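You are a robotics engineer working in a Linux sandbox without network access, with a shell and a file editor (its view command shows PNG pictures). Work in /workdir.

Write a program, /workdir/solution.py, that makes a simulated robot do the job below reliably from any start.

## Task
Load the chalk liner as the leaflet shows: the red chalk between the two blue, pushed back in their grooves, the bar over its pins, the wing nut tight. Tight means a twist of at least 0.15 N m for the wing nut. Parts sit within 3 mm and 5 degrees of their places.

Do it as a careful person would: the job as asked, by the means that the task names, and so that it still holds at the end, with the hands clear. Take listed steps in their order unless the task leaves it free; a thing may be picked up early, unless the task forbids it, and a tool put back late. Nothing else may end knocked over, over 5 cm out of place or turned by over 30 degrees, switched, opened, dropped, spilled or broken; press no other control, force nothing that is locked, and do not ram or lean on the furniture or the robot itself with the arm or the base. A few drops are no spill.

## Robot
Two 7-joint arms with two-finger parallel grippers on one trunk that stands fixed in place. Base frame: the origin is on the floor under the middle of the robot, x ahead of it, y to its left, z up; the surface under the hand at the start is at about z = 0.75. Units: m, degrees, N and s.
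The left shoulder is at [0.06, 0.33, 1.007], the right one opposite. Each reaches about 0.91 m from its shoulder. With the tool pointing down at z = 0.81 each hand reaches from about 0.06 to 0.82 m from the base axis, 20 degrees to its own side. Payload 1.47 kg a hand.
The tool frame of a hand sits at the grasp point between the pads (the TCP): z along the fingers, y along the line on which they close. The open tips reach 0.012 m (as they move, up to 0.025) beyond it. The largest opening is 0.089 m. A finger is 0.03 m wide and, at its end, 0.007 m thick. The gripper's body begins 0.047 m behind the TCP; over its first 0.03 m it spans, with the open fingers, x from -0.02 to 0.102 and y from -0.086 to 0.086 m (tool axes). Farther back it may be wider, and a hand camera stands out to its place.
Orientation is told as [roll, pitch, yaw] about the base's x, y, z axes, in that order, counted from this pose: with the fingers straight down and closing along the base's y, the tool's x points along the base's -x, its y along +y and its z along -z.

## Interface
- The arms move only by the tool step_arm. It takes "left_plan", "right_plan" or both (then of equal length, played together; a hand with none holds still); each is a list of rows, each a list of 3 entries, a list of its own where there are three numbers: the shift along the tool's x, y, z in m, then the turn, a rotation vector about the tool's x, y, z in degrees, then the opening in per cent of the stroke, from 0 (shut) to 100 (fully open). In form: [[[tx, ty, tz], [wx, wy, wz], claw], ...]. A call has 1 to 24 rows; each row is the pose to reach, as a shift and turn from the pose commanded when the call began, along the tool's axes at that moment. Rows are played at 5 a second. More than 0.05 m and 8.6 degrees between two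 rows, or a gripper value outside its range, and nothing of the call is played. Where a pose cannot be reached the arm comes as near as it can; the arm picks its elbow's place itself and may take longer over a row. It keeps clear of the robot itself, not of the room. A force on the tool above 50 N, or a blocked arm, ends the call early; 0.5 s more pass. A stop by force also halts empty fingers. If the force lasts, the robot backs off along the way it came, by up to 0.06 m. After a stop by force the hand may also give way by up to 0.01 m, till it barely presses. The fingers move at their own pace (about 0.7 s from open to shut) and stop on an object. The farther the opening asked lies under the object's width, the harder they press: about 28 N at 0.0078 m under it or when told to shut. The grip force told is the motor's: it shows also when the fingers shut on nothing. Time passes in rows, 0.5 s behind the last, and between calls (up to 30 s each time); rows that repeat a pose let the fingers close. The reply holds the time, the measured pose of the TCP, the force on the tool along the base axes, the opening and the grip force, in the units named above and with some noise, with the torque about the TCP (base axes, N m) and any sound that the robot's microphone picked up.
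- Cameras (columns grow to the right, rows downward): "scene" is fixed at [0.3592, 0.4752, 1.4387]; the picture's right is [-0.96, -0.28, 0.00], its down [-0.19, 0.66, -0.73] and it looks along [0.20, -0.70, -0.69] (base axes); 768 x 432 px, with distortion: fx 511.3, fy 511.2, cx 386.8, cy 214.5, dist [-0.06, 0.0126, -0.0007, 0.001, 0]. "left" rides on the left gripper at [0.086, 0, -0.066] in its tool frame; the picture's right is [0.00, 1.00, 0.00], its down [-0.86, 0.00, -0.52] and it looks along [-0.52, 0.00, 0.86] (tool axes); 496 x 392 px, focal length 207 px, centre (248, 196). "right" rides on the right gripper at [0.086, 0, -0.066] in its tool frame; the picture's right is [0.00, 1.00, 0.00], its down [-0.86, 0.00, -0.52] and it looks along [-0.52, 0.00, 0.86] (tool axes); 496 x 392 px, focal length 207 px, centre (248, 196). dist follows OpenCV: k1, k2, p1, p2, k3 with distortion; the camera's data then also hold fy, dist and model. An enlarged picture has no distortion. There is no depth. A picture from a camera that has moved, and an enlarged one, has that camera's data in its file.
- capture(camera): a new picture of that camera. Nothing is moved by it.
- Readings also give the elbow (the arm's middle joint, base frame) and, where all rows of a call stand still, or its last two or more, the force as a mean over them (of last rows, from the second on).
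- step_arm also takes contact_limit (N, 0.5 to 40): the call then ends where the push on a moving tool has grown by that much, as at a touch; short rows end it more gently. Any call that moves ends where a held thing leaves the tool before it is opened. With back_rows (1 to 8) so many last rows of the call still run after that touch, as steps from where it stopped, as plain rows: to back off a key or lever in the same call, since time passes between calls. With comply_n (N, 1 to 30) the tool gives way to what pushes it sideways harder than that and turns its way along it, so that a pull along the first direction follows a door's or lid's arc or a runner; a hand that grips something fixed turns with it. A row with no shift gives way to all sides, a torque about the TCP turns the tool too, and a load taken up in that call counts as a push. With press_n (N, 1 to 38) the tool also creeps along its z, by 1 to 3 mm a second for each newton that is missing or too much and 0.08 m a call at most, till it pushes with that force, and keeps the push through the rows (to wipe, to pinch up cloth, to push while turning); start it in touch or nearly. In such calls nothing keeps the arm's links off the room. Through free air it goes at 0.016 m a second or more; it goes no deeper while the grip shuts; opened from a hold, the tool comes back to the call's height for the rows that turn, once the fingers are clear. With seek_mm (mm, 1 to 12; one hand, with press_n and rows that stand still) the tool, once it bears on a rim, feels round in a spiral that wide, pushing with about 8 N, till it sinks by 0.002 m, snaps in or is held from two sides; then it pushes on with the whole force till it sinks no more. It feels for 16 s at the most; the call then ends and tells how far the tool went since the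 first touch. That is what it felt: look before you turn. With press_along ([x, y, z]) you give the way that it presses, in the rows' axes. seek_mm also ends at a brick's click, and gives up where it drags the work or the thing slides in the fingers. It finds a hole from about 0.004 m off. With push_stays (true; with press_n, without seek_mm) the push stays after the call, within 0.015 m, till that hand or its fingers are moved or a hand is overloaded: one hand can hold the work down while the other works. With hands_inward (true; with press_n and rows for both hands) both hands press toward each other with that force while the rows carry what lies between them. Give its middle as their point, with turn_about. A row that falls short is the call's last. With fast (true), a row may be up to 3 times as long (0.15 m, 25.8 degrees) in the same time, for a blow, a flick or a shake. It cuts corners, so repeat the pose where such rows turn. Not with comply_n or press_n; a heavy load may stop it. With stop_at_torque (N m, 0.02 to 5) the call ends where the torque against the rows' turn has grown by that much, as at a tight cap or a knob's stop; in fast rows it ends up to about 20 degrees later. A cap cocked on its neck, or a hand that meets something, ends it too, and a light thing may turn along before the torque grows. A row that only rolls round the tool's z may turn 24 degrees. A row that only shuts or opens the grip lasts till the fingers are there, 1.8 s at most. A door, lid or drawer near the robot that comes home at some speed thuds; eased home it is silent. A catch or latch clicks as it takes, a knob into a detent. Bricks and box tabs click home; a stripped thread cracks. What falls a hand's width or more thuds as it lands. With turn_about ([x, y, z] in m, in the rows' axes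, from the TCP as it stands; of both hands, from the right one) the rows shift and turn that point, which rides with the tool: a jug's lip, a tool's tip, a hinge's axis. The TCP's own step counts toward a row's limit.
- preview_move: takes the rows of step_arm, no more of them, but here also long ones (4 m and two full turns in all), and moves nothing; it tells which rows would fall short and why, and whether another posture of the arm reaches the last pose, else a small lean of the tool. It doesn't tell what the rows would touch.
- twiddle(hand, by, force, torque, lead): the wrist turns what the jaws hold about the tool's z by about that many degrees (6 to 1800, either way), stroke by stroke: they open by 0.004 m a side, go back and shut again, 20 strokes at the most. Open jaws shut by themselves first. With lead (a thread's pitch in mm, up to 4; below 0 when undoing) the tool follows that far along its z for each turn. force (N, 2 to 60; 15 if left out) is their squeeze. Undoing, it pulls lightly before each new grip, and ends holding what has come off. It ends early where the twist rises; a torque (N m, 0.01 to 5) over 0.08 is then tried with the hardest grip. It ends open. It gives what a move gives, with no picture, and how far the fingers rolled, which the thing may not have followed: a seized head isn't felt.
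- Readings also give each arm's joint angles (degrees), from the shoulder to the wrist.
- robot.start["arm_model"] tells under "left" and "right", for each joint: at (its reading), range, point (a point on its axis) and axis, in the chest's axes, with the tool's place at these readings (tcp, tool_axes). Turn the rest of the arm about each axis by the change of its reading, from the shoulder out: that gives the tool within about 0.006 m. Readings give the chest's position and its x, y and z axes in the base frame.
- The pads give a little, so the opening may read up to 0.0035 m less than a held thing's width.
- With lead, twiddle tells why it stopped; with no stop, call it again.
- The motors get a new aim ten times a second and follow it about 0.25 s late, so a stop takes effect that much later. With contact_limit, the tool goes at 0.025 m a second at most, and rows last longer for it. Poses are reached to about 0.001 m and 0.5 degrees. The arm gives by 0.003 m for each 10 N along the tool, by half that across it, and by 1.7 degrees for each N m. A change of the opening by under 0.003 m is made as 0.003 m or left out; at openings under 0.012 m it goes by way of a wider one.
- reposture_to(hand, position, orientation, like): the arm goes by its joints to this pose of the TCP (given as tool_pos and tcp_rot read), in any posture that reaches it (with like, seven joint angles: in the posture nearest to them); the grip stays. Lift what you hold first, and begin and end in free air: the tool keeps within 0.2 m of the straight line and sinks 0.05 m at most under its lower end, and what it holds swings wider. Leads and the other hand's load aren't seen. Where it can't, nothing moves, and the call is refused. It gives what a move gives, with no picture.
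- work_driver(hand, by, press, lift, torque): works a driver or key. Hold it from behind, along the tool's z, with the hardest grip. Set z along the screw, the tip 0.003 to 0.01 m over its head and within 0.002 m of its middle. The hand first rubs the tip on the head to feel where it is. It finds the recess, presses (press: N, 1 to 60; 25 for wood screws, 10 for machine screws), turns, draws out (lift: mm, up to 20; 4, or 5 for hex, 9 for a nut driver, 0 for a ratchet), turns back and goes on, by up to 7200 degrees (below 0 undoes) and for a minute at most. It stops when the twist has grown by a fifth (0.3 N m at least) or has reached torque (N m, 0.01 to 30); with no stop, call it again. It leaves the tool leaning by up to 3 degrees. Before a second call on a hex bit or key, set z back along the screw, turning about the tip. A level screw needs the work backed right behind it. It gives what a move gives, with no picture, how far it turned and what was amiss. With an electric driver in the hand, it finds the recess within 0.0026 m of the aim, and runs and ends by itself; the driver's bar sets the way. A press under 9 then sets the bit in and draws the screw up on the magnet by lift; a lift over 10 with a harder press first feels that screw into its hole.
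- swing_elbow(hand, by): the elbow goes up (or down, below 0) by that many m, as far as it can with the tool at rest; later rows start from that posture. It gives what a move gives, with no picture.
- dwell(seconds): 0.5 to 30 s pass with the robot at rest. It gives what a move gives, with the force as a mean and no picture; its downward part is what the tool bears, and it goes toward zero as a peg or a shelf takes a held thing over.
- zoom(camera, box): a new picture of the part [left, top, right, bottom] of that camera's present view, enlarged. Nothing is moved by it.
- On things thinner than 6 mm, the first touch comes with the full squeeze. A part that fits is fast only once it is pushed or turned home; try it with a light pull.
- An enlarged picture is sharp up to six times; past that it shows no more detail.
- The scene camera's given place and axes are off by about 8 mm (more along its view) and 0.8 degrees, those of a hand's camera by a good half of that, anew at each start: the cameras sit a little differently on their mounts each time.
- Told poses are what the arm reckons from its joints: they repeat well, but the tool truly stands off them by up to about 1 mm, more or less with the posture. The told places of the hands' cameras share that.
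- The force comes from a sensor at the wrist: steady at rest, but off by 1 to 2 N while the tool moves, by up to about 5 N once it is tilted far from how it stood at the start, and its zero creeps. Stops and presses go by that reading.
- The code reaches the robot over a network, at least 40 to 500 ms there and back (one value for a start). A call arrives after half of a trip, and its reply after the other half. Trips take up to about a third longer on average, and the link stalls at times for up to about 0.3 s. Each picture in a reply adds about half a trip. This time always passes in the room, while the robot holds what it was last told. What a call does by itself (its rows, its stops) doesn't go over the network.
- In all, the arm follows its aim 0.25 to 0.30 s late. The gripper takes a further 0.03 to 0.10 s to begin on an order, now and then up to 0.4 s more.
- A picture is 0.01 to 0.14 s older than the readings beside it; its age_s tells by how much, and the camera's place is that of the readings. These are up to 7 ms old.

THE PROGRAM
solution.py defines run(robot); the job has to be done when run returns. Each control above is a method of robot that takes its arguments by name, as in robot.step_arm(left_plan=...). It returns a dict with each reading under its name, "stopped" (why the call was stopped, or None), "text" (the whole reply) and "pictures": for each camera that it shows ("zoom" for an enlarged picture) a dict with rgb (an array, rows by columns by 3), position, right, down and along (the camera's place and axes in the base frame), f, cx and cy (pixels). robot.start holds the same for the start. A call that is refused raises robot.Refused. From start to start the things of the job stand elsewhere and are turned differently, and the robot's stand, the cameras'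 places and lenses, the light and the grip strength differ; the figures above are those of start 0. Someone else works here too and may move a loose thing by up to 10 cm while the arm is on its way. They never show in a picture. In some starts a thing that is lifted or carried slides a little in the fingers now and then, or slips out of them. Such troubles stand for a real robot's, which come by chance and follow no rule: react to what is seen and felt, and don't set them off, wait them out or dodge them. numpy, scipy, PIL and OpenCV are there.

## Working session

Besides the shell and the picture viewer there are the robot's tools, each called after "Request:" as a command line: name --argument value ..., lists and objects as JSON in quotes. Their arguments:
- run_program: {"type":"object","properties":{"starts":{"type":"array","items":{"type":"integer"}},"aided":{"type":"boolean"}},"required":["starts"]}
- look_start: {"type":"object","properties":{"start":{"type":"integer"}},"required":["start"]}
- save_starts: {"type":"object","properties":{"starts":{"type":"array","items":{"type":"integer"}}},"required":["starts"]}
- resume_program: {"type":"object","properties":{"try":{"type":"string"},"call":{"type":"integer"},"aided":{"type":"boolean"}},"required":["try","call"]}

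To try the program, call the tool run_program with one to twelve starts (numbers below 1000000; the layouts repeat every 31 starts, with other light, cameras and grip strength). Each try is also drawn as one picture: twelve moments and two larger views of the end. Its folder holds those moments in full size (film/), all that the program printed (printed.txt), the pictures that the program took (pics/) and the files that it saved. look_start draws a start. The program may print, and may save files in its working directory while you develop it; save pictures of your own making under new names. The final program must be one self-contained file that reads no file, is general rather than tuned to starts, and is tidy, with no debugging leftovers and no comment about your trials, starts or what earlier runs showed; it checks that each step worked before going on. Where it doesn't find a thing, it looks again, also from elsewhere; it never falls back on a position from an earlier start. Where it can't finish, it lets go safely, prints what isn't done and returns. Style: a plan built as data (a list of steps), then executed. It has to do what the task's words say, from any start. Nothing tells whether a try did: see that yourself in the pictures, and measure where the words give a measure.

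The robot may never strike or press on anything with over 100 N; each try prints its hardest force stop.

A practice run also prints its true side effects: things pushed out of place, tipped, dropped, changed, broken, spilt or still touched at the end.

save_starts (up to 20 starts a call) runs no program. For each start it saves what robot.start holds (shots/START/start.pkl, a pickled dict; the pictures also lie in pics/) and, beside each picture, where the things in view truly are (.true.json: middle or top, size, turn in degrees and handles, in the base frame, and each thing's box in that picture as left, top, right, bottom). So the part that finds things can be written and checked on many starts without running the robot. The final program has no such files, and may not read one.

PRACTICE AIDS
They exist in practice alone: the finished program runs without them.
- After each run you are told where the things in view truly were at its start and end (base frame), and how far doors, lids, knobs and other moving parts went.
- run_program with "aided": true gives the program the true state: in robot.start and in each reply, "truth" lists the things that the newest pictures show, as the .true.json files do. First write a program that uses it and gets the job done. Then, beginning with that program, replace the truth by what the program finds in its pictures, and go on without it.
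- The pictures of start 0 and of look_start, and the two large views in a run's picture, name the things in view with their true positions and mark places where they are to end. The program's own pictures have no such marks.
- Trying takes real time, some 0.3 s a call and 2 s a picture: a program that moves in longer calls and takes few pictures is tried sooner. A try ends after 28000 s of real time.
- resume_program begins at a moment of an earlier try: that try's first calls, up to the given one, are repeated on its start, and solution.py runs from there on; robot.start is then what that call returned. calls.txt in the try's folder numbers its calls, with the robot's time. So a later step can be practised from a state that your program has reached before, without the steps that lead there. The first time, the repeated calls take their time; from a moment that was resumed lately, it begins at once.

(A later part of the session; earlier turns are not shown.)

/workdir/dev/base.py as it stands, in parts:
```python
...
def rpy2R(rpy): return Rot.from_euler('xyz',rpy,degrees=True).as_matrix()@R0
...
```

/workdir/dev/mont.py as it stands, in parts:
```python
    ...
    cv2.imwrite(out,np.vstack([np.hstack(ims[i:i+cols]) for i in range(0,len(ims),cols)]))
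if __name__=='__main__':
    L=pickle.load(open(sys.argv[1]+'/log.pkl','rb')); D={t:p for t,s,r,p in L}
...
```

View /workdir/pics/a.png

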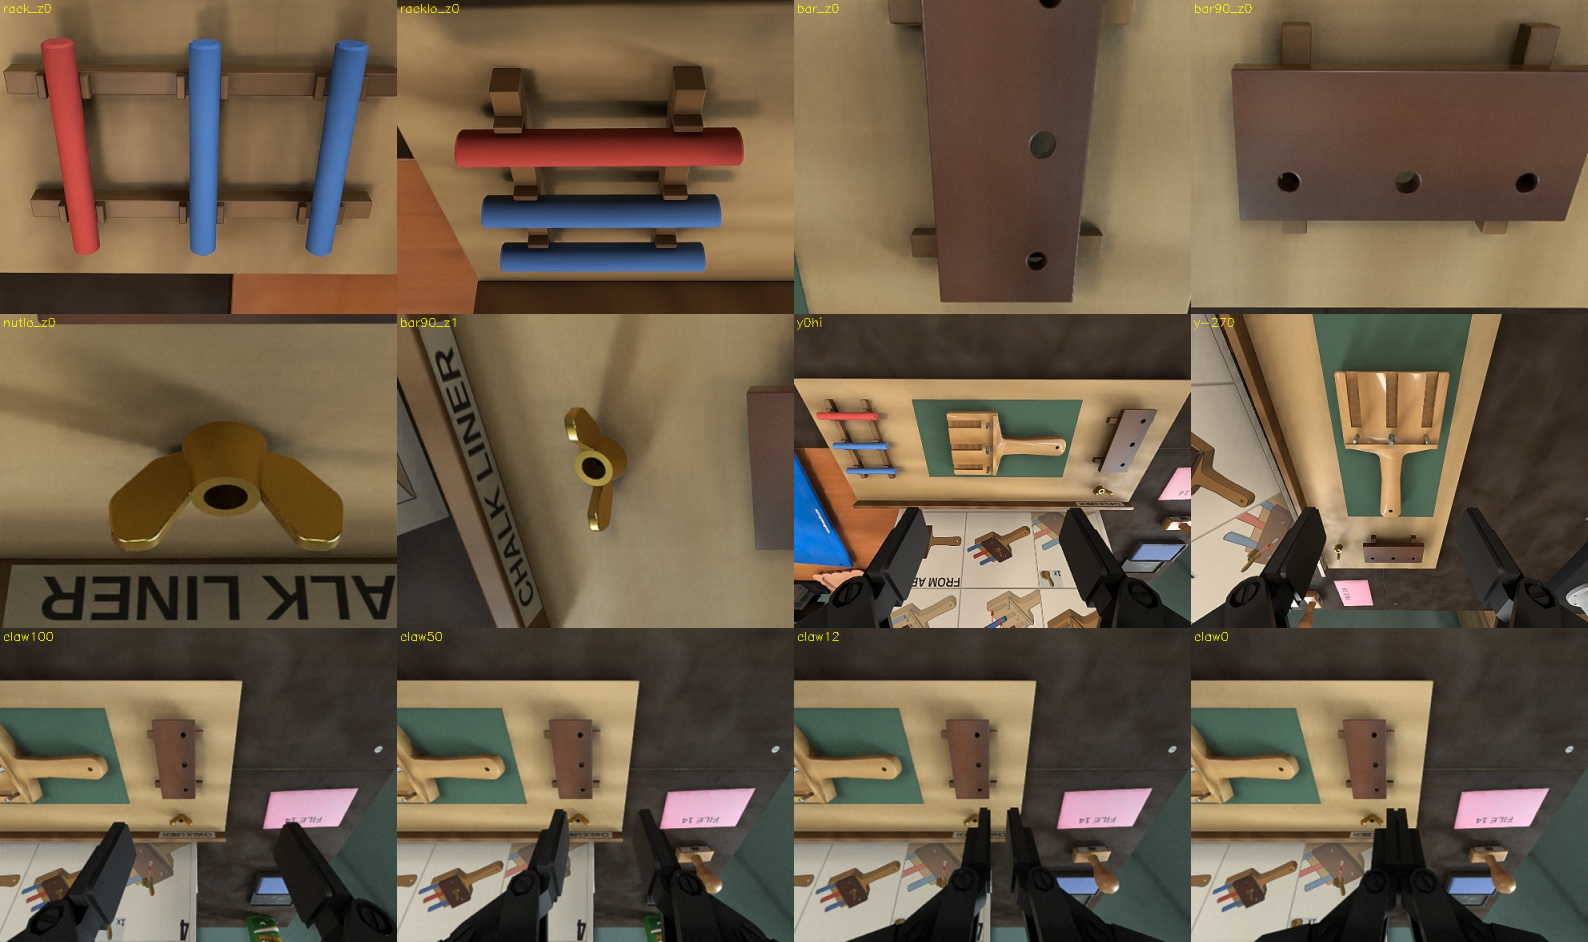

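```bash
cd /workdir; python3 - <<'E'
import pickle,numpy as np,sys
sys.path.insert(0,'dev')
from base import *
np.set_printoptions(precision=3,suppress=True,linewidth=200)
for s in range(0,31,2):
    st=pickle.load(open(f'shots/{s}/start.pkl','rb'))
    o=[]
    for h in ('left','right'):
        p=st['pictures'][h]; R=rpy2R(st[h+'_tcp_rot'])
        o+= [R.T@(p['position']-st[h+'_tool_pos']),R.T@p['along'],p['f'],p['cx'],p['cy'],p['rgb'].shape[:2],p.get('dist')]
    print(s,*o, st['chest position'], st['right_tcp_rot'],st['right_joint angles'][6],st['left_joint angles'][6])
E
```

```text
0 [ 0.087 -0.    -0.066] [-0.518  0.001  0.855] 206.8 248.0 196.0 (392, 496) None [ 0.087 -0.001 -0.066] [-0.518  0.001  0.855] 206.8 248.0 196.0 (392, 496) None [-0.0, -0.0, 1.0071] [-0.1, 0.0, -0.2] -139.6 -141.5
2 [ 0.086  0.    -0.066] [-0.518 -0.     0.855] 206.8 248.0 196.0 (392, 496) None [ 0.086  0.    -0.066] [-0.517 -0.001  0.856] 206.8 248.0 196.0 (392, 496) None [0.0, -0.0, 1.0071] [0.0, -0.1, 0.0] 135.5 140.3
4 [ 0.086  0.    -0.067] [-0.516  0.     0.857] 206.8 248.0 196.0 (392, 496) None [ 0.087 -0.    -0.066] [-0.516  0.001  0.857] 206.8 248.0 196.0 (392, 496) None [-0.0, 0.0, 1.0071] [0.0, 0.0, 0.1] -141.5 -146.3
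6 [ 0.086 -0.    -0.067] [-0.516  0.001  0.857] 206.8 248.0 196.0 (392, 496) None [ 0.086  0.    -0.066] [-0.517  0.001  0.856] 206.8 248.0 196.0 (392, 496) None [-0.0001, -0.0, 1.0071] [0.0, 0.0, 0.0] -139.3 -151.5
8 [ 0.086  0.    -0.067] [-0.516  0.     0.856] 206.8 248.0 196.0 (392, 496) None [ 0.086  0.    -0.066] [-0.516  0.001  0.856] 206.8 248.0 196.0 (392, 496) None [-0.0002, -0.0, 1.0069] [-0.1, 0.0, 0.0] -150.1 -145.3
10 [ 0.086  0.    -0.067] [-0.517 -0.001  0.856] 206.8 248.0 196.0 (392, 496) None [ 0.087  0.    -0.066] [-0.517 -0.     0.856] 206.8 248.0 196.0 (392, 496) None [0.0, -0.0001, 1.0073] [-0.1, -0.1, -0.1] 155.7 -151.3
12 [ 0.087  0.    -0.067] [-0.516  0.     0.856] 206.8 248.0 196.0 (392, 496) None [ 0.087 -0.    -0.066] [-0.517  0.     0.856] 206.8 248.0 196.0 (392, 496) None [0.0001, -0.0, 1.007] [0.0, 0.0, 0.0] 136.8 142.8
14 [ 0.086  0.    -0.067] [-0.517 -0.     0.856] 206.8 248.0 196.0 (392, 496) None [ 0.087  0.    -0.066] [-0.517  0.001  0.856] 206.8 248.0 196.0 (392, 496) None [-0.0001, -0.0, 1.0068] [0.1, 0.1, -0.2] 161.0 150.2
16 [ 0.086  0.    -0.066] [-0.518  0.002  0.856] 206.8 248.0 196.0 (392, 496) None [ 0.086  0.001 -0.066] [-0.518  0.001  0.856] 206.8 248.0 196.0 (392, 496) None [-0.0, 0.0, 1.0071] [0.0, 0.0, 0.0] -139.0 -138.5
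18 [ 0.087 -0.    -0.067] [-0.516 -0.002  0.857] 206.8 248.0 196.0 (392, 496) None [ 0.086 -0.    -0.066] [-0.517 -0.003  0.856] 206.8 248.0 196.0 (392, 496) None [-0.0, 0.0, 1.0071] [0.2, 0.1, 0.1] -138.9 -152.8
20 [ 0.087  0.    -0.066] [-0.518  0.     0.855] 206.8 248.0 196.0 (392, 496) None [ 0.087  0.    -0.066] [-0.517  0.     0.856] 206.8 248.0 196.0 (392, 496) None [-0.0001, 0.0, 1.0069] [0.0, -0.1, 0.0] -138.5 -156.8
22 [ 0.086 -0.    -0.066] [-0.516 -0.     0.856] 206.8 248.0 196.0 (392, 496) None [ 0.086 -0.    -0.066] [-0.517  0.     0.856] 206.8 248.0 196.0 (392, 496) None [0.0, -0.0001, 1.007] [0.0, 0.0, 0.0] -140.5 -154.0
24 [ 0.087 -0.    -0.066] [-0.518 -0.001  0.856] 206.8 248.0 196.0 (392, 496) None [ 0.086 -0.    -0.066] [-0.518 -0.001  0.856] 206.8 248.0 196.0 (392, 496) None [-0.0, -0.0001, 1.0071] [-0.1, -0.1, 0.1] -158.6 146.9
26 [ 0.087 -0.    -0.067] [-0.518 -0.001  0.855] 206.8 248.0 196.0 (392, 496) None [ 0.086 -0.001 -0.066] [-0.518 -0.001  0.855] 206.8 248.0 196.0 (392, 496) None [-0.0002, -0.0001, 1.007] [0.0, 0.0, 0.0] 129.9 -138.9
28 [ 0.087  0.    -0.066] [-0.518  0.001  0.856] 206.8 248.0 196.0 (392, 496) None [ 0.087 -0.    -0.066] [-0.517  0.     0.856] 206.8 248.0 196.0 (392, 496) None [0.0002, -0.0001, 1.0068] [0.0, 0.0, 0.0] 153.7 143.2
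30 [ 0.087  0.    -0.066] [-0.517  0.     0.856] 206.8 248.0 196.0 (392, 496) None [ 0.087  0.    -0.066] [-0.517 -0.001  0.856] 206.8 248.0 196.0 (392, 496) None [-0.0001, -0.0001, 1.0069] [0.0, 0.1, 0.0] -140.9 -138.4
```

```bash
cd /workdir; cat > dev/vis0.py <<'E'
import numpy as np, cv2, pickle
from scipy.spatial.transform import Rotation as Rot
from scipy.optimize import least_squares
from scipy.ndimage import map_coordinates, gaussian_filter1d
np.set_printoptions(precision=4,suppress=True,linewidth=200)
def cam(pic,m):
    R=np.c_[pic['right'],pic['down'],pic['along']]; u,_,v=np.linalg.svd(R); R=u@v
    return pic['position']+R@m[:3], R@Rot.from_rotvec(m[3:6]).as_matrix()
def proj(pic,m,P):
    C,R=cam(pic,m); d=(np.atleast_2d(P)-C)@R
    z=np.maximum(d[:,2],1e-3)
    return np.c_[pic['cx']+pic['f']*d[:,0]/z,pic['cy']+pic['f']*d[:,1]/z]-0.5
def back(pic,m,u,z):
    C,R=cam(pic,m); u=np.atleast_2d(u)+0.5; d=np.c_[(u[:,0]-pic['cx'])/pic['f'],(u[:,1]-pic['cy'])/pic['f'],np.ones(len(u))]@R.T
    return C+d*((z-C[2])/d[:,2])[:,None]
def ortho(pic,m,z,x0,x1,y0,y1,res):
    X,Y=np.meshgrid(np.arange(x0,x1,res),np.arange(y0,y1,res),indexing='ij')
    u=proj(pic,m,np.c_[X.ravel(),Y.ravel(),np.full(X.size,z)]).astype(np.float32).reshape(*X.shape,2)
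    return cv2.remap(pic['rgb'],u[...,0],u[...,1],cv2.INTER_CUBIC)
def matpts(b,n=30):
    x,y,yaw,z,w,l=b
    c=np.array([[-w,-l],[w,-l],[w,l],[-w,l]])/2
    t=np.linspace(0.05,0.95,n)[:,None]
    P=np.vstack([c[i]+(c[(i+1)%4]-c[i])*t for i in range(4)])
    N=np.repeat([[0,-1],[1,0],[0,1],[-1,0]],n,0)
    Rz=np.array([[np.cos(yaw),-np.sin(yaw)],[np.sin(yaw),np.cos(yaw)]])
    return np.c_[P@Rz.T+[x,y],np.full(len(P),z)],np.c_[N@Rz.T,np.zeros(len(P))]
def matedges(pic,m,b,r):
    P,N=matpts(b); u=proj(pic,m,P); T=np.cross(N,[0,0,1.])
    t=proj(pic,m,P+T*1e-3)-u; t/=np.linalg.norm(t,axis=1)[:,None]+1e-9; n=np.c_[t[:,1],-t[:,0]]
    n*=np.sign(((proj(pic,m,P+N*1e-3)-u)*n).sum(1))[:,None]
    s=np.arange(-r-3,r+3.01,0.25); q=u[:,None]+n[:,None]*s[None,:,None]
    H,W=pic['rgb'].shape[:2]
    ok=(q[...,0].min(1)>1)&(q[...,0].max(1)<W-2)&(q[...,1].min(1)>1)&(q[...,1].max(1)<H-2)
    im=pic['rgb'].astype(float)
    c=np.stack([map_coordinates(im[...,k],[q[...,1],q[...,0]],order=1) for k in range(3)],-1)
    g=gaussian_filter1d(c[...,0],3,axis=1,order=1)[:,12:-12]; k=g.argmax(1); i=np.arange(len(k)); k=np.clip(k,1,g.shape[1]-2)
    a,bb,cc=g[i,k-1],g[i,k],g[i,k+1]; off=0.5*(a-cc)/np.minimum(a-2*bb+cc,-1e-9)
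    cin=c[i,k+2]; cout=c[i,k+22]
    ok&=(cin[:,1]>cin[:,0]*1.15)&(cout[:,0]>cout[:,1])&(bb>3)
    e=u+n*(s[12:-12][k]+off*0.25)[:,None]
    return np.nonzero(ok)[0],e[ok],n[ok]
def calib(pics,b0,free):
    v=np.r_[np.zeros(6),b0]
    for r in (14,5,3):
        obs=[matedges(p,v[:6],v[6:],r) for p in pics]
        def res(x):
            w=v.copy(); w[free]=x; P,_=matpts(w[6:])
            return np.concatenate([((proj(p,w[:6],P[i])-e)*n).sum(1) for p,(i,e,n) in zip(pics,obs)]+[w[:3]/0.005*0.3,w[3:6]/0.01*0.3])
        o=least_squares(res,v[free],loss='soft_l1',f_scale=0.5,x_scale=0.01); v[free]=o.x
    k=0;out=[]
    for i,e,n in obs: out.append((len(i),round(float(np.sqrt(np.mean(o.fun[k:k+len(i)]**2))),2) if len(i) else 0)); k+=len(i)
    return v,out
E
python3 - <<'E'
import sys; sys.path.insert(0,'dev')
from vis0 import *
L=pickle.load(open('runs/004_start0/log.pkl','rb')); D={t:p for t,s,r,p in L}
p=D['y0hi']; g=(p['rgb'][...,1]>p['rgb'][...,0]*1.2).astype(np.uint8); n,l,st,c=cv2.connectedComponentsWithStats(g[:260])
k=1+st[1:,4].argmax(); P=back(p,np.zeros(6),np.argwhere(l==k)[:,::-1],0.762); print(P.min(0),P.max(0))
b=np.r_[(P.min(0)+P.max(0))[:2]/2,0,0.762,(P.max(0)-P.min(0))[:2]]
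names=['leaf','y0hi','y0','y0lo','y-90','y-170','y-270','y-270lo']
v,o=calib([D[n] for n in names],b,list(range(12))); print(v,o)
np.save('dev/m_r.npy',v)
v2,o=calib([D[n] for n in ['bar','bar90','claw100']],v[6:],list(range(6))); print(v2,o)
np.save('dev/m_l.npy',v2)
E
```

```text
[ 0.5104 -0.1935  0.762 ] [0.6385 0.0473 0.762 ]
[-0.001  -0.0003  0.0038  0.0043 -0.001  -0.004   0.5743 -0.0751 -0.      0.7619  0.1302  0.2403] [(80, 0.46), (110, 0.18), (73, 0.95), (66, 0.47), (68, 0.22), (118, 0.19), (82, 0.25), (112, 0.17)]
[-0.0052  0.0006  0.0103  0.0066  0.0033  0.001   0.5743 -0.0751 -0.      0.7619  0.1302  0.2403] [(48, 0.15), (30, 0.28), (62, 0.34)]
```

```bash
cd /workdir; cat > dev/tri.py <<'E'
import sys; sys.path.insert(0,'dev')
from vis0 import *
L=pickle.load(open('runs/004_start0/log.pkl','rb')); D={t:p for t,s,r,p in L}
v=np.load('dev/m_r.npy'); vl=np.load('dev/m_l.npy')
b=np.array([0.575,-0.075,0,0.7622,0.13,0.24])
M={}
def mount(n):
    w=n.split('_')[0]
    if w not in M:
        base=(vl if w in('bar','bar90','nutlo') else v).copy(); m=base[:6].copy(); pic=D[w]
        for r in (5,3):
            i,e,nn=matedges(pic,m,b,r); P,_=matpts(b)
            o=least_squares(lambda x:np.r_[((proj(pic,x,P[i])-e)*nn).sum(1),(x[:3]-base[:3])/0.0007*0.5,(x[3:]-base[3:6])/0.002*0.5],m,loss='soft_l1',f_scale=0.5,x_scale=0.01); m=o.x
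        M[w]=m
    return M[w]
def tri(**obs):
    ks=[k.replace('m','-') for k in obs]
    o=least_squares(lambda P:np.concatenate([proj(D[k],mount(k),P)[0]-u for k,u in zip(ks,obs.values())]),[0.575,-0.1,0.78],x_scale=0.01)
    return np.round((o.x-[0.575,-0.075,0])*1000,1),round(float(np.abs(o.fun).max()),1)
if __name__=='__main__':
    print('stud',tri(y0_z0=(362,204),ym90_z0=(255,90),ym170_z0=(161,209),ym270_z0=(256,310),y0lo_z0=(397,343)))
    print('farpin',tri(y0_z0=(343,352),ym90_z0=(430,91),ym270_z0=(108,302),y0lo_z0=(381,376)))
    print('nearpin',tri(ym170_z0=(141,341),ym90_z0=(80,89),ym270_z0=(404,302),y0lo_z0=(417,224)))
    print('gb near',tri(y0_z0=(311,166),ym90_z0=(232,134),ym270_z0=(278,246),y0lo_z0=(333,193)))
    print('gb far',tri(y0_z0=(308,213),ym90_z0=(277,134),ym270_z0=(234,246),y0lo_z0=(331,218)))
    print('gf near',tri(y0_z0=(106,164),ym90_z0=(233,332),ym270_z0=(281,22)))
    print('gf far',tri(y0_z0=(112,213),ym90_z0=(274,332),ym270_z0=(233,22)))
    for k in M: print(k,(M[k]-v[:6])*1000)
    ims=[]
    for n,z in (('y-90_z0',0.779),('y-270_z0',0.779),('y0hi_z0',0.779),('y0_z2',0.779)):
        y0=-0.155 if n!='y0_z2' else -0.075
        im=np.ascontiguousarray(ortho(D[n],mount(n),z,0.515,0.635,y0,y0+0.12,0.0002)[...,::-1])
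        for i in range(0,600,50):
            im[i,::4]=(255,255,0); im[::4,i]=(255,255,0)
            cv2.putText(im,'%d'%(-60+i//5),(0,i+10),0,0.4,(0,255,255)); cv2.putText(im,'%d'%round((y0+0.075)*1000+i//5),(i,595),0,0.4,(0,255,255))
        ims.append(im)
    cv2.imwrite('pics/a.png',np.vstack([np.hstack(ims[:2]),np.hstack(ims[2:])]))
E
python3 dev/tri.py
```

```text
stud (array([ -0.1, -13.2, 798.3]), 1.8)
farpin (array([ 34.9, -13.2, 794.1]), 2.2)
nearpin (array([-34.8, -13.1, 794.6]), 1.9)
gb near (array([ -5.3, -22.2, 779.1]), 1.3)
gb far (array([  5.2, -22.2, 778.8]), 1.2)
gf near (array([ -5.2, -70.1, 776.8]), 1.0)
gf far (array([  5.5, -70. , 777. ]), 1.4)
y0 [-0.1729  0.0342  0.9038 -1.2458 -0.7721 -1.6802]
y-90 [ 0.5748 -0.0014 -0.028  -0.8862  0.4952 -0.2178]
y-170 [-0.1785 -0.7806 -0.6254 -1.2246  0.5236 -0.1243]
y-270 [-0.3474  0.2011 -0.2305 -1.3627 -1.5728 -0.9385]
y0lo [ 0.405   0.9425  1.1754 -0.7849  0.8005 -0.7208]
```

View /workdir/pics/a.png

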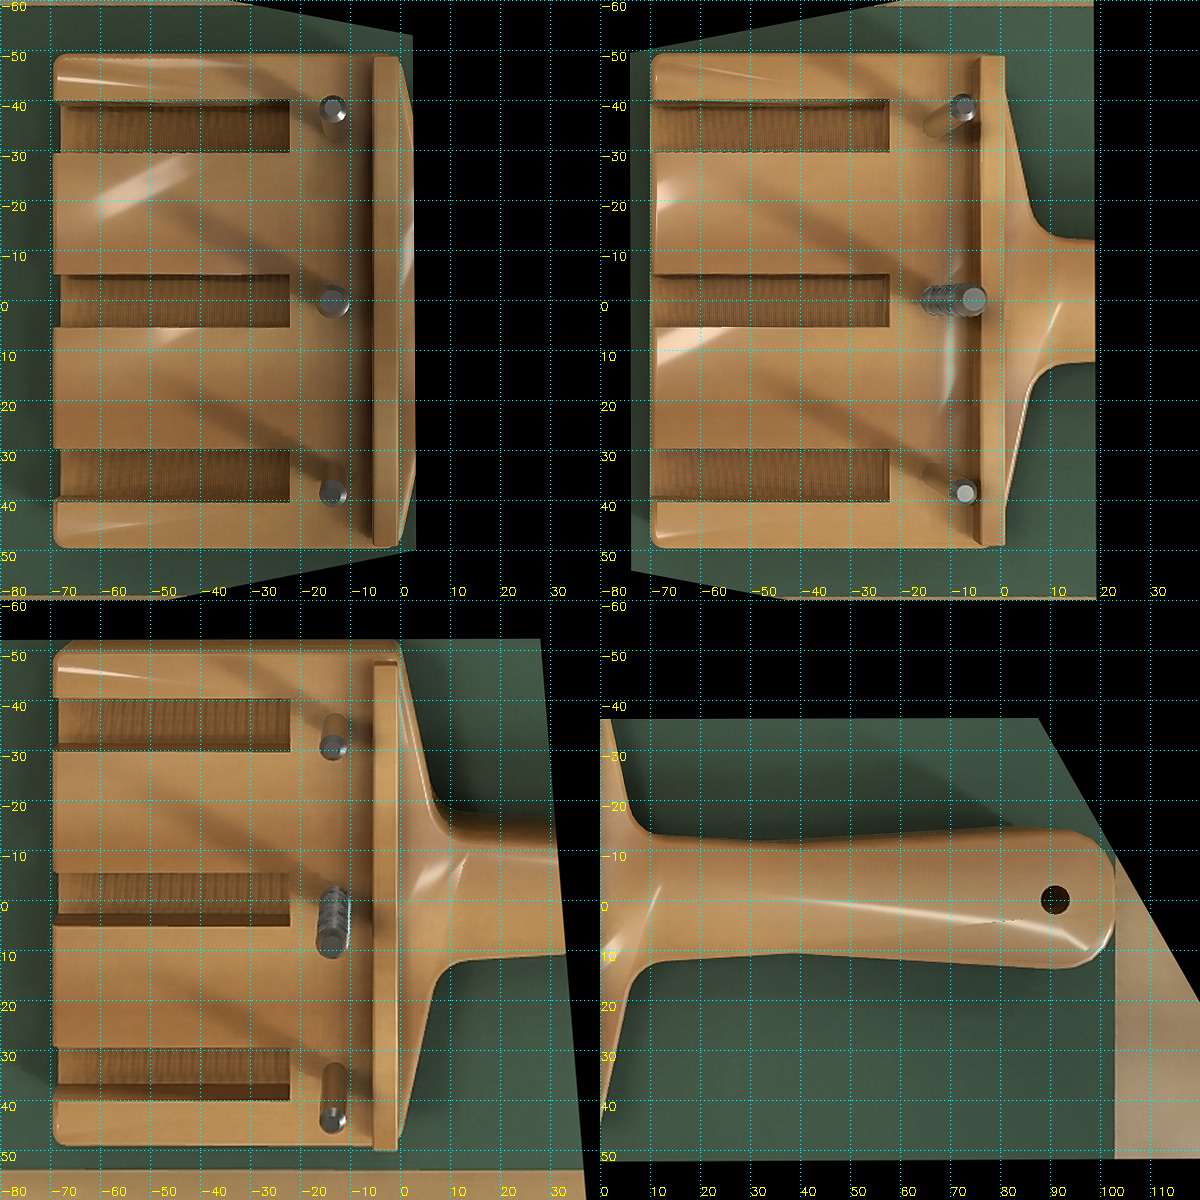

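```bash
cd /workdir; cat > dev/tri2.py <<'E'
from tri import *
def grid(n,z,c,h,res,m=None,st=10):
    im=np.ascontiguousarray(ortho(D[n],mount(n) if m is None else m,z,c[0]-h,c[0]+h-1e-9,c[1]-h,c[1]+h-1e-9,res)[...,::-1]); N=im.shape[0]
    for k in range(-int(h*1000//st)*st,int(h*1000),st):
        i=int(round((k/1000+h)/res)); im[i,::4]=(255,255,0); im[::4,i]=(255,255,0)
        cv2.putText(im,'%d'%k,(0,i+10),0,0.4,(0,255,255)); cv2.putText(im,'%d'%k,(i,N-5),0,0.4,(0,255,255))
    return im
ims=[grid('bar90_z0',0.778,(0.57,0.12),0.06,0.00024),grid('rack_z0',0.775,(0.576,-0.285),0.06,0.00024,v[:6]),grid('bar_z1',0.771,(0.665,0.12),0.02,0.00008,st=5)]
# nut in its vertical plane
n='nutlo_z0'; m=mount(n); res=0.00008
Z,Y=np.meshgrid(0.795-np.arange(500)*res,0.10+np.arange(500)*res,indexing='ij')
for n in ('nutlo_z0','bar_z1'):
    u=proj(D[n],mount(n),np.c_[np.full(Z.size,0.665),Y.ravel(),Z.ravel()]).astype(np.float32).reshape(500,500,2)
    im=np.ascontiguousarray(cv2.remap(D[n]['rgb'],u[...,0],u[...,1],cv2.INTER_CUBIC)[...,::-1])
    for k in range(0,40,5):
        i=int(k/1000/res); im[i,::4]=(255,255,0); im[::4,i]=(255,255,0); cv2.putText(im,'%d'%(795-k),(0,i+10),0,0.4,(0,255,255)); cv2.putText(im,'%d'%(k-20),(i,495),0,0.4,(0,255,255))
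    ims.append(im)
ims.append(np.zeros_like(ims[0]))
cv2.imwrite('pics/a.png',np.vstack([np.hstack(ims[:3]),np.hstack(ims[3:])]))
E
PYTHONPATH=dev python3 dev/tri2.py
```

```text
Traceback (most recent call last):
  File "/workdir/dev/tri2.py", line 1, in <module>
    from tri import *
  File "/workdir/dev/tri.py", line 2, in <module>
    from vis0 import *
  File "/workdir/dev/vis0.py", line 1, in <module>
    import numpy as np, cv2, pickle
ModuleNotFoundError: No module named 'cv2'
```

View /workdir/pics/a.png

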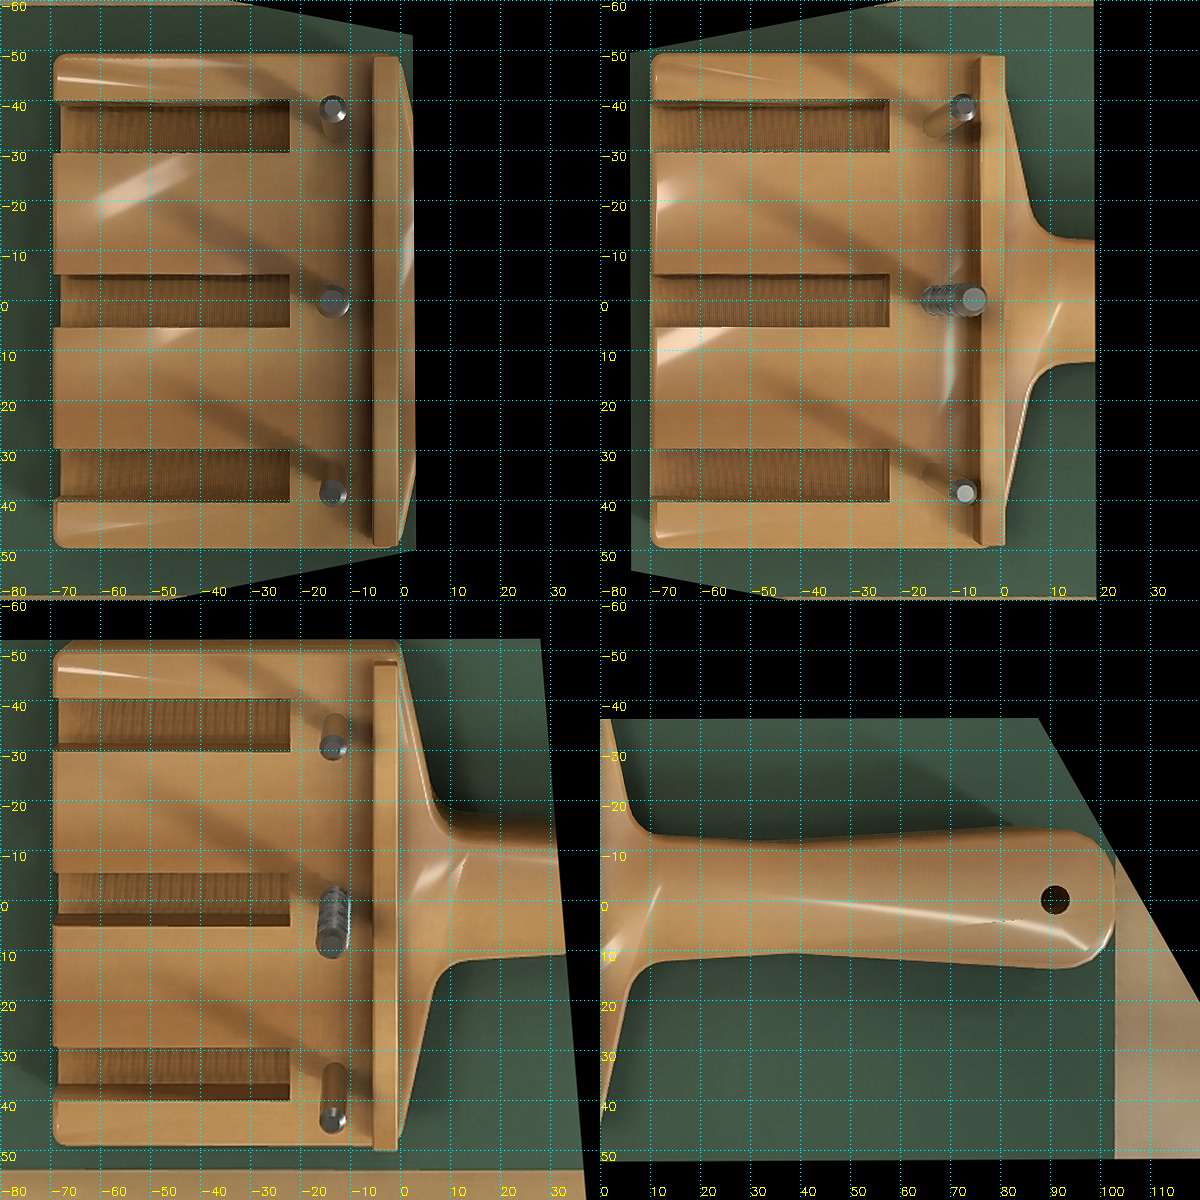

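```bash
cd /workdir; rm pics/a.png; python3 dev/tri2.py && echo ok
```

```text
ok
```

View /workdir/pics/a.png

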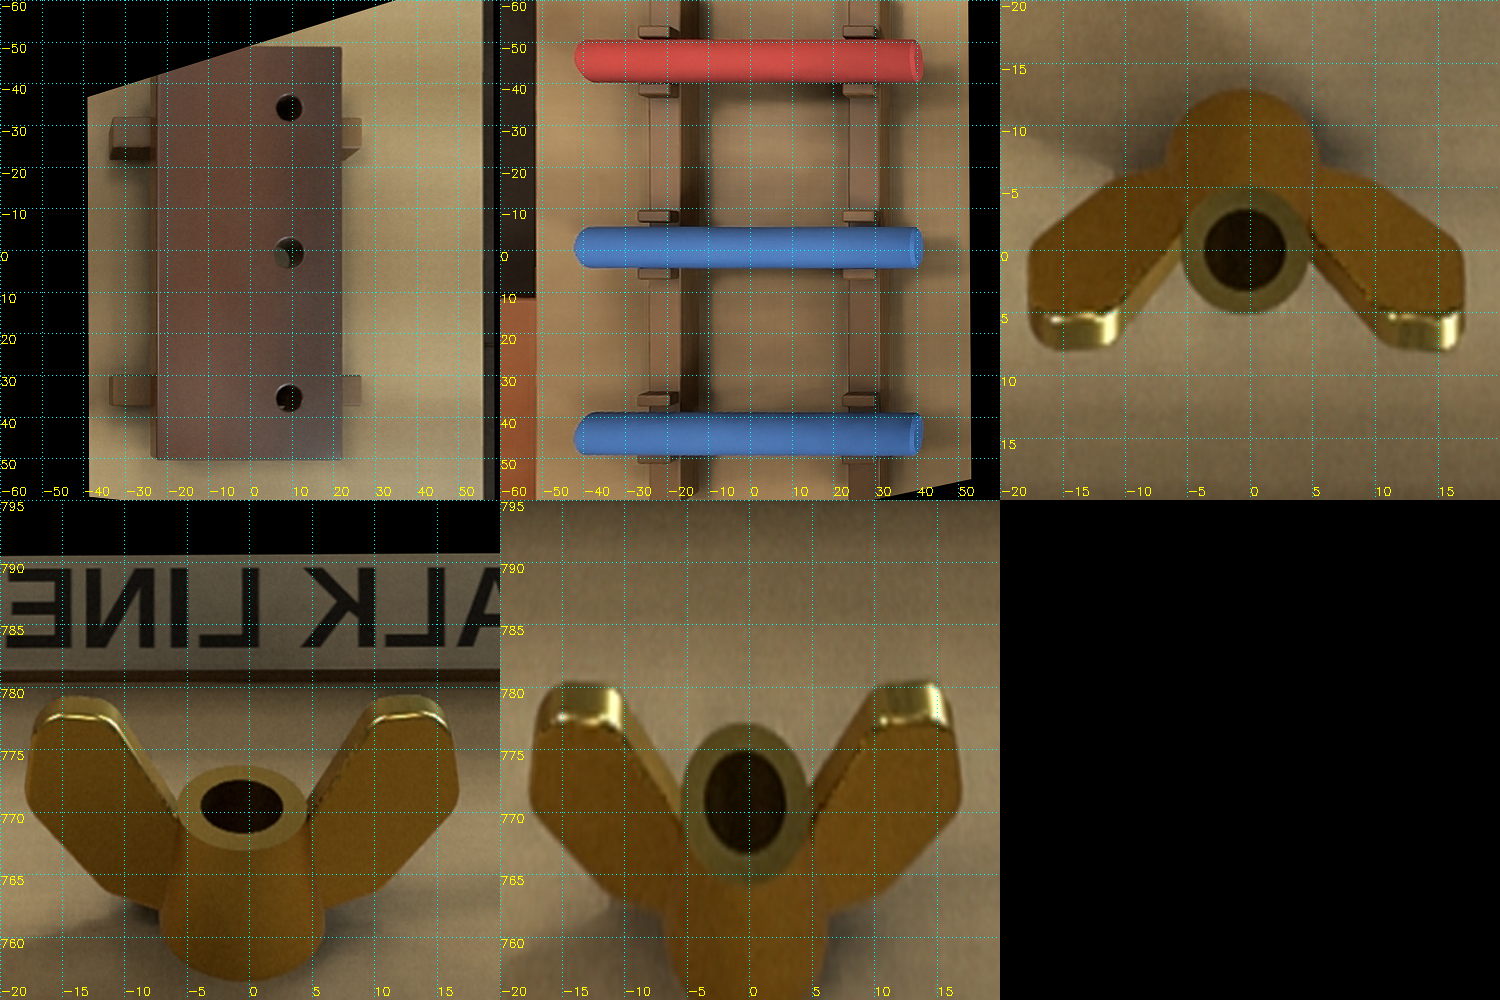

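```bash
cd /workdir; cat > dev/mot0.py <<'E'
import numpy as np, cv2, pickle
from scipy.spatial.transform import Rotation as Rot
np.set_printoptions(precision=4,suppress=True,linewidth=200)
DOWN=np.diag([-1.,1.,-1.]); UP=np.array([0,0,1.])
def rpy2R(rpy): return Rot.from_euler('xyz',rpy,degrees=True).as_matrix()@DOWN
def R2rpy(R): return Rot.from_matrix(R@DOWN.T).as_euler('xyz',degrees=True)
def rot(v): return Rot.from_rotvec(v,degrees=True).as_matrix()
def rvec(R): return Rot.from_matrix(R).as_rotvec(degrees=True)
def unit(v): v=np.asarray(v,float); return v/(np.linalg.norm(v)+1e-12)
def tool(yaw,tilt=0): return rot([0,0,yaw])@rot([0,tilt,0])@DOWN
LOG=[]
class Hand:
    def __init__(s,robot,side):
        s.robot=robot; s.side=side; s.take(robot.start); s.claw=float(np.clip(s.width/0.0888*100,0,100))
        s.sign=1 if side=='right' else -1; s.S=np.array([0.06,-0.33*s.sign,1.007])
    def take(s,r):
        g=lambda k:r[s.side+'_'+k]
        s.r=r; s.p=np.array(g('tool_pos')); s.R=rpy2R(g('tcp_rot')); s.F=np.array(g('contact_force')); s.M=np.array(g('moment'))
        s.width=g('width'); s.grip=g('gripper_force'); s.q=np.array(g('joint angles')); s.stopped=r['stopped']
    def say(s,tag=''):
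        print(f"{tag} t={s.r['time']} {s.side[0]} p={s.p*1000} rpy={R2rpy(s.R).round(1)} F={s.F} M={s.M} w={s.width} g={s.grip} q7={s.q[6]}",s.stopped or '',s.r.get('sound',''))
    def rows(s,rows,**kw):
        s.take(s.robot.step_arm(**{s.side+'_plan':[[[float(x) for x in a],[float(x) for x in b],float(c)] for a,b,c in rows]},**kw)); return s.stopped
    def j7(s,p,R):
        d=p-s.S; n=R.T@d
        return s.sign*np.degrees(np.arctan2(-n[1],n[0]))
    def move(s,p=None,R=None,step=0.04,spin=None,**kw):
        p=s.p if p is None else np.array(p,float); R=s.R if R is None else R
        p0,R0=s.p,s.R
        ax=np.cross(R0[:,2],R[:,2]); sw=unit(ax)*np.degrees(np.arctan2(np.linalg.norm(ax),R0[:,2]@R[:,2]))
        tw=rvec((rot(sw)@R0).T@R)[2]
        if spin is not None: tw=spin+(tw-spin+180)%360-180
        elif abs(tw)>30:
            want=(s.j7(p,R)-s.q[6])*s.sign; tw+=360*round((want-tw)/360)
        n=int(max(1,np.ceil(np.linalg.norm(p-p0)/step),np.ceil(np.hypot(np.linalg.norm(sw),tw)/8)))
        path=[(p0+(p-p0)*t,rot(sw*t)@R0@rot([0,0,tw*t])) for t in np.arange(1,n+1)/n]
        k=int(np.ceil(n/20))
        for part in np.array_split(np.arange(n),k):
            if s.rows([(s.R.T@(path[i][0]-s.p),rvec(s.R.T@path[i][1]),s.claw) for i in part],**kw): break
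        return s.stopped
    def goto(s,p=None,R=None,**kw):
        p=s.p if p is None else np.array(p,float); R=s.R if R is None else R
        s.move(p,R,**kw)
        for _ in range(3):
            if np.linalg.norm(p-s.p)<0.00025 and np.linalg.norm(rvec(s.R.T@R))<0.3: break
            s.move(p,R)
    def shift(s,d,**kw): return s.move(s.p+d,**kw)
    def jaws(s,w):
        s.claw=float(np.clip(w/0.0888*100,0,100)); s.rows([([0,0,0],[0,0,0],s.claw)])
    def still(s,n=3): s.rows([([0,0,0],[0,0,0],s.claw)]*n)
    def snap(s,tag,pts=(),half=0.03):
        pic=s.robot.capture(camera=s.side)['pictures'][s.side]
        rd=dict(p=s.p,R=s.R,w=s.width,q=s.q)
        LOG.append((tag,s.side,rd,pic))
        for i,P in enumerate(pts):
            d=np.array(P)-pic['position']; z=d@pic['along']; u=np.array([pic['cx']+pic['f']*d@pic['right']/z,pic['cy']+pic['f']*d@pic['down']/z])
            h=max(42,pic['f']*half/z); v=h*392/496
            x=min(max(u[0],h),496-h); y=min(max(u[1],v),392-v)
            LOG.append((tag+'_z%d'%i,s.side,rd,s.robot.zoom(camera=s.side,box=[int(x-h),int(y-v),int(x+h),int(y+v)])['pictures']['zoom']))
        pickle.dump(LOG,open('log.pkl','wb'))
E
cat dev/mot0.py > solution.py; cat >> solution.py <<'E'
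def run(robot):
    L=Hand(robot,'left'); R=Hand(robot,'right')
    L.move([0.40,0.35,1.05]); L.say()
    R.goto([0.545,-0.222,0.85],tool(-90)); R.say()
    R.goto([0.43,-0.20,0.85],tool(-90))
    for w in (0.0888,0.07,0.05,0.035,0.02,0.01,0):
        R.jaws(w); R.goto([0.43,-0.20,0.781]); R.say('above')
        R.move([0.43,-0.20,0.755],step=0.002,contact_limit=3); R.say('touch %s'%w); R.still(); R.say('  rest')
        if w==0: print(R.r['text'])
        R.shift([0,0,0.01])
    # chalk by its end
    R.move([0.531,-0.329,0.84]); R.jaws(0.024); R.goto([0.531,-0.329,0.83]); R.goto([0.531,-0.329,0.793],step=0.01); R.say('at chalk')
    R.snap('pre',[[0.531,-0.29,0.775]],0.04)
    R.jaws(0.007); R.say('grip'); R.still(); R.say()
    R.move([0.531,-0.329,0.83],step=0.01); R.say('lift'); R.snap('held',[R.p+[0,0.04,-0.018]],0.04)
    y=-0.075-0.062-0.044
    R.goto([0.575,y-0.004,0.82]); R.snap('over',[[0.575,-0.12,0.78]],0.04)
    R.goto([0.575,y-0.004,0.805]); R.say()
    R.move([0.575,y-0.004,0.79],step=0.002,contact_limit=1.5); R.say('down'); R.still(); R.say()
    R.snap('down',[[0.575,-0.12,0.78]],0.04)
    R.shift([0,0.010,0],step=0.001,contact_limit=3); R.say('back'); R.still(); R.say()
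    R.snap('back',[[0.575,-0.12,0.78]],0.04)
    R.jaws(0.024); R.say('open'); R.shift([0,0,0.04]); R.snap('done',[[0.575,-0.12,0.78]],0.05)
    # is the holder loose?
    R.jaws(0); R.goto([0.54,-0.005,0.84],tool(-90)); R.goto([0.54,-0.005,0.793]); R.say()
    R.shift([0.02,0,0],step=0.002,contact_limit=6); R.say('side'); R.still(); R.say()
    R.shift([-0.01,0,0]); R.shift([0,0,0.06]); R.snap('pushed')
E
```

```text
(no output)
```

Request:
run_program --starts '[0]' --aided true

```text
start 0: the program ran to its end; ended at 120 s after 116 calls; force stops 0; side effects: none; picture: runs/005_start0/film.png
truly, at the start (base frame, m): blue chalk middle [0.576, -0.285, 0.775], turned -90.0 degrees; red chalk middle [0.531, -0.285, 0.775], turned -90.0 degrees; blue chalk middle [0.621, -0.285, 0.775], turned -90.0 degrees; clamp bar middle [0.57, 0.12, 0.774], turned 180.0 degrees; wing nut middle [0.665, 0.12, 0.771], turned -90.0 degrees; liner holder middle [0.575, -0.058, 0.781], turned 180.0 degrees; liner parts board middle [0.595, -0.08, 0.764], turned -90.0 degrees
truly, at the end (base frame, m): blue chalk middle [0.577, -0.285, 0.775], turned -90.0 degrees; red chalk middle [0.576, -0.132, 0.778], turned -95.0 degrees; blue chalk middle [0.622, -0.285, 0.775], turned -90.0 degrees; clamp bar middle [0.57, 0.12, 0.774], turned -180.0 degrees; wing nut middle [0.665, 0.12, 0.771], turned -90.0 degrees; liner holder middle [0.583, -0.052, 0.781], turned 175.0 degrees; liner parts board middle [0.596, -0.08, 0.764], turned -90.0 degrees; liner leaflet middle [0.821, -0.067, 0.883], turned -90.0 degrees; index card middle [0.66, 0.32, 0.751], turned -87.0 degrees; rubber stamp middle [0.76, 0.33, 0.789], turned -85.0 degrees
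truly, parts that move: stationery drawer slides from 0 (shut) to 270 (open) mm: 0 at the start, 0 to 0 on the way, 0 at the end; white-clipped folder cover turns from 0 (shut) to 182 (open) degrees: -0 at the start, -0 to -0 on the way, -0 at the end; manila folder cover turns from 0 (shut) to 182 (open) degrees: -0 at the start, -0 to -0 on the way, -0 at the end; navy folder cover turns from 0 (shut) to 182 (open) degrees: -0 at the start, -0 to -0 on the way, -0 at the end
[-0.1, 0.08, -0.22]
left_moment: [0.0, -0.03, 0.0]
left_width: 0.0888
left_gripper_force: 0.1
left_joint angles: [20.7, -29.0, -18.9, 128.9, -9.3, 78.9, -174.2]
left_elbow: [-0.0261, 0.381, 1.287]
right_tool_pos: [0.4304, -0.1998, 0.7741]
right_tcp_rot: [0.0, -0.4, -90.5]
right_contact_force: [0.0, -0.1, 0.1]
right_mean force: [-0.03, -0.12, 0.11]
right_moment: [0.01, 0.01, 0.0]
right_width: 0.0
right_gripper_force: 22.9
right_joint angles: [77.6, 14.4, -55.4, 144.2, 23.6, 29.7, -87.2]
right_elbow: [0.1241, -0.24, 1.2828]
right joints allow a turn about the tool's z of: [290.0, -100.0]
chest position: [-0.0, -0.0, 1.0071]
chest axes: [[1.0, 0.0, 0.0], [0.0, 1.0, 0.0], [0.0, 0.0, 1.0]]
at chalk t=81.6 r p=[ 531.2 -328.8  793. ] rpy=[  0.   -0.3 -90.5] F=[-0.1 -0.5 -0.1] M=[ 0.01 -0.02  0.01] w=0.024 g=0.1 q7=-111.1  
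grip t=83.2 r p=[ 530.8 -329.1  792.9] rpy=[  0.1  -0.1 -90.3] F=[-2.8 -0.2  1. ] M=[0.01 0.02 0.05] w=0.0101 g=18.1 q7=-111.4  
 t=84.4 r p=[ 530.8 -329.2  792.9] rpy=[  0.1  -0.1 -90.3] F=[-2.9 -0.1  0.8] M=[0.03 0.02 0.05] w=0.0101 g=17.8 q7=-111.5  
lift t=85.9 r p=[ 531.7 -329.2  830.2] rpy=[  0.2  -0.1 -90.3] F=[ 0.1 -0.2 -0.2] M=[0.02 0.02 0.  ] w=0.0101 g=18.0 q7=-107.5  
 t=94.1 r p=[ 574.8 -185.2  804.6] rpy=[  0.5  -0.2 -90.2] F=[ 0.   0.  -0.1] M=[-0.01  0.01  0.01] w=0.0101 g=17.9 q7=-95.7  
down t=96.0 r p=[ 575.3 -185.1  795.9] rpy=[  0.5  -0.1 -90.2] F=[ 0.  -0.2  0.1] M=[0.01 0.   0.01] w=0.0101 g=17.6 q7=-96.1 stopped in row 7 (right hand): the force on the tool changed by as much as was asked; the commanded pose now lies on the row's line, as far along as the tool got 
 t=97.3 r p=[ 575.4 -185.1  796. ] rpy=[  0.5  -0.1 -90.2] F=[-0.1 -0.2  0.1] M=[0.01 0.   0.01] w=0.0101 g=18.1 q7=-96.1  
back t=100.5 r p=[ 574.8 -175.6  796.1] rpy=[  0.5  -0.2 -90.2] F=[ 0.2 -0.8  0. ] M=[ 0.01  0.   -0.01] w=0.0101 g=18.1 q7=-94.9  
 t=101.8 r p=[ 574.8 -175.6  796. ] rpy=[  0.5  -0.1 -90.2] F=[ 0.  -0.1 -0.1] M=[0.   0.   0.01] w=0.0096 g=18.5 q7=-94.9  
open t=103.2 r p=[ 574.8 -175.6  796.1] rpy=[  0.5  -0.1 -90.2] F=[ 0.  -0.2  0. ] M=[0.02 0.01 0.01] w=0.0235 g=0.0 q7=-94.9  
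 t=113.7 r p=[539.8  -5.5 793.1] rpy=[ -0.1   0.1 -90. ] F=[ 0.  -0.2 -0.3] M=[0.01 0.01 0.  ] w=0.0 g=22.1 q7=-76.2  
side t=116.6 r p=[560.3  -5.3 793.2] rpy=[ -0.1   0.  -90. ] F=[-0.6 -0.4  0.4] M=[0.03 0.   0.  ] w=0.0 g=22.9 q7=-77.3  
 t=117.8 r p=[560.3  -5.4 793.2] rpy=[ -0.1   0.  -90. ] F=[-0.2 -0.3  0. ] M=[ 0.03 -0.02  0.01] w=0.0 g=23.3 q7=-77.3
```

```bash
cd /workdir; head -c 3500 runs/005_start0/printed.txt
```

```text
 t=2.4 l p=[ 399.4  350.4 1050.3] rpy=[ 0.   0.  -0.1] F=[-0.2  0.2  0. ] M=[-0.04 -0.03  0.  ] w=0.0888 g=0.2 q7=-174.3  
 t=8.2 r p=[ 545.2 -221.8  849.8] rpy=[ -0.1  -0.2 -90. ] F=[-0.4  0.  -0.2] M=[-0.01 -0.04  0.  ] w=0.0888 g=0.1 q7=-96.2  
above t=16.9 r p=[ 430.2 -200.1  780. ] rpy=[ -0.1   0.  -90. ] F=[0.  0.  0.2] M=[-0.01  0.    0.  ] w=0.0888 g=0.1 q7=-88.8  
touch 0.0888 t=19.4 r p=[ 430.4 -199.7  766.1] rpy=[  0.   0. -90.] F=[0.  0.1 0.3] M=[ 0.01 -0.05  0.01] w=0.0888 g=0.1 q7=-92.2 stopped in row 10 (right hand): the force on the tool changed by as much as was asked; the commanded pose now lies on the row's line, as far along as the tool got 
  rest t=20.7 r p=[ 430.3 -199.8  766.1] rpy=[  0.   0. -90.] F=[0.2 0.  0.5] M=[ 0.   -0.03  0.  ] w=0.0888 g=0.0 q7=-92.2  
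above t=26.1 r p=[ 430.1 -200.2  780.7] rpy=[ -0.1   0.  -90. ] F=[-0.1 -0.2  0.1] M=[ 0.01 -0.01  0.  ] w=0.0701 g=0.2 q7=-88.1  
touch 0.07 t=28.4 r p=[ 429.8 -199.8  768.5] rpy=[ -0.1   0.  -90.1] F=[0.1 0.  0.6] M=[-0.01 -0.01  0.  ] w=0.0701 g=0.0 q7=-91.2 stopped in row 8 (right hand): the force on the tool changed by as much as was asked; the commanded pose now lies on the row's line, as far along as the tool got 
  rest t=29.6 r p=[ 429.8 -199.8  768.5] rpy=[ -0.1   0.  -90.1] F=[0.1 0.  0.6] M=[ 0.   -0.01 -0.01] w=0.0701 g=0.1 q7=-91.2  
above t=35.1 r p=[ 430.2 -199.7  781.3] rpy=[ -0.1   0.  -90. ] F=[-0.1 -0.1 -0.1] M=[ 0.01 -0.01  0.  ] w=0.0499 g=0.0 q7=-87.6  
touch 0.05 t=37.0 r p=[ 430.4 -200.1  772.8] rpy=[ -0.1   0.  -90. ] F=[-0.2 -0.1  0.7] M=[0.03 0.   0.  ] w=0.0499 g=1.0 q7=-89.9 stopped in row 7 (right hand): the force on the tool changed by as much as was asked; the commanded pose now lies on the row's line, as far along as the tool got 
  rest t=38.3 r p=[ 430.4 -200.1  772.8] rpy=[ -0.1   0.  -90. ] F=[-0.1 -0.3  0.6] M=[0.04 0.01 0.01] w=0.0499 g=0.4 q7=-89.9  
above t=42.0 r p=[ 429.8 -200.1  781.1] rpy=[ -0.1   0.  -90. ] F=[-0.1  0.   0. ] M=[ 0.   -0.02  0.  ] w=0.0348 g=0.1 q7=-87.3  
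touch 0.035 t=43.7 r p=[ 430.4 -199.5  774.4] rpy=[ -0.1   0.  -90. ] F=[0.  0.  0.1] M=[-0.01 -0.02  0.  ] w=0.0348 g=0.2 q7=-89.2 stopped in row 5 (right hand): the force on the tool changed by as much as was asked; the commanded pose now lies on the row's line, as far along as the tool got 
  rest t=44.9 r p=[ 430.3 -199.5  774.4] rpy=[ -0.1   0.  -90. ] F=[-0.1  0.   0.4] M=[-0.01 -0.01  0.  ] w=0.0348 g=0.0 q7=-89.2  
above t=50.3 r p=[ 429.9 -199.3  781.1] rpy=[ -0.1   0.  -90. ] F=[ 0.  -0.3  0. ] M=[0.03 0.   0.  ] w=0.0199 g=0.0 q7=-87.0  
touch 0.02 t=52.0 r p=[ 430.1 -199.8  775. ] rpy=[ -0.1   0.  -90. ] F=[0.1 0.1 0.3] M=[-0.01  0.02  0.01] w=0.0199 g=0.0 q7=-88.8 stopped in row 5 (right hand): the force on the tool changed by as much as was asked; the commanded pose now lies on the row's line, as far along as the tool got 
  rest t=53.3 r p=[ 430.1 -199.8  775. ] rpy=[ -0.1   0.  -90. ] F=[0.2 0.  0.3] M=[0.01 0.02 0.01] w=0.0199 g=0.1 q7=-88.7  
above t=58.7 r p=[ 429.5 -200.3  780.5] rpy=[  0.   -0.4 -90. ] F=[ 0.1 -0.1  0. ] M=[0.01 0.02 0.  ] w=0.0101 g=0.1 q7=-86.1  
touch 0.01 t=60.4 r p=[ 429.4 -200.4  774.9] rpy=[  0.   -0.4 -90. ] F=[-0.1  0.   0.1] M=[-0.01 -0.02  0.  ] w=0.0101 g=0.0 q7=-87.7 stopped in row 5 (right hand): the force on the tool changed by as much as was asked; the commanded pose now lies on the row's line, as far along as the tool got 
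  rest t=61.6 r p=[ 429.4 -200.4  774.9] rpy=[  0.   -0.4 -90. ] 
```

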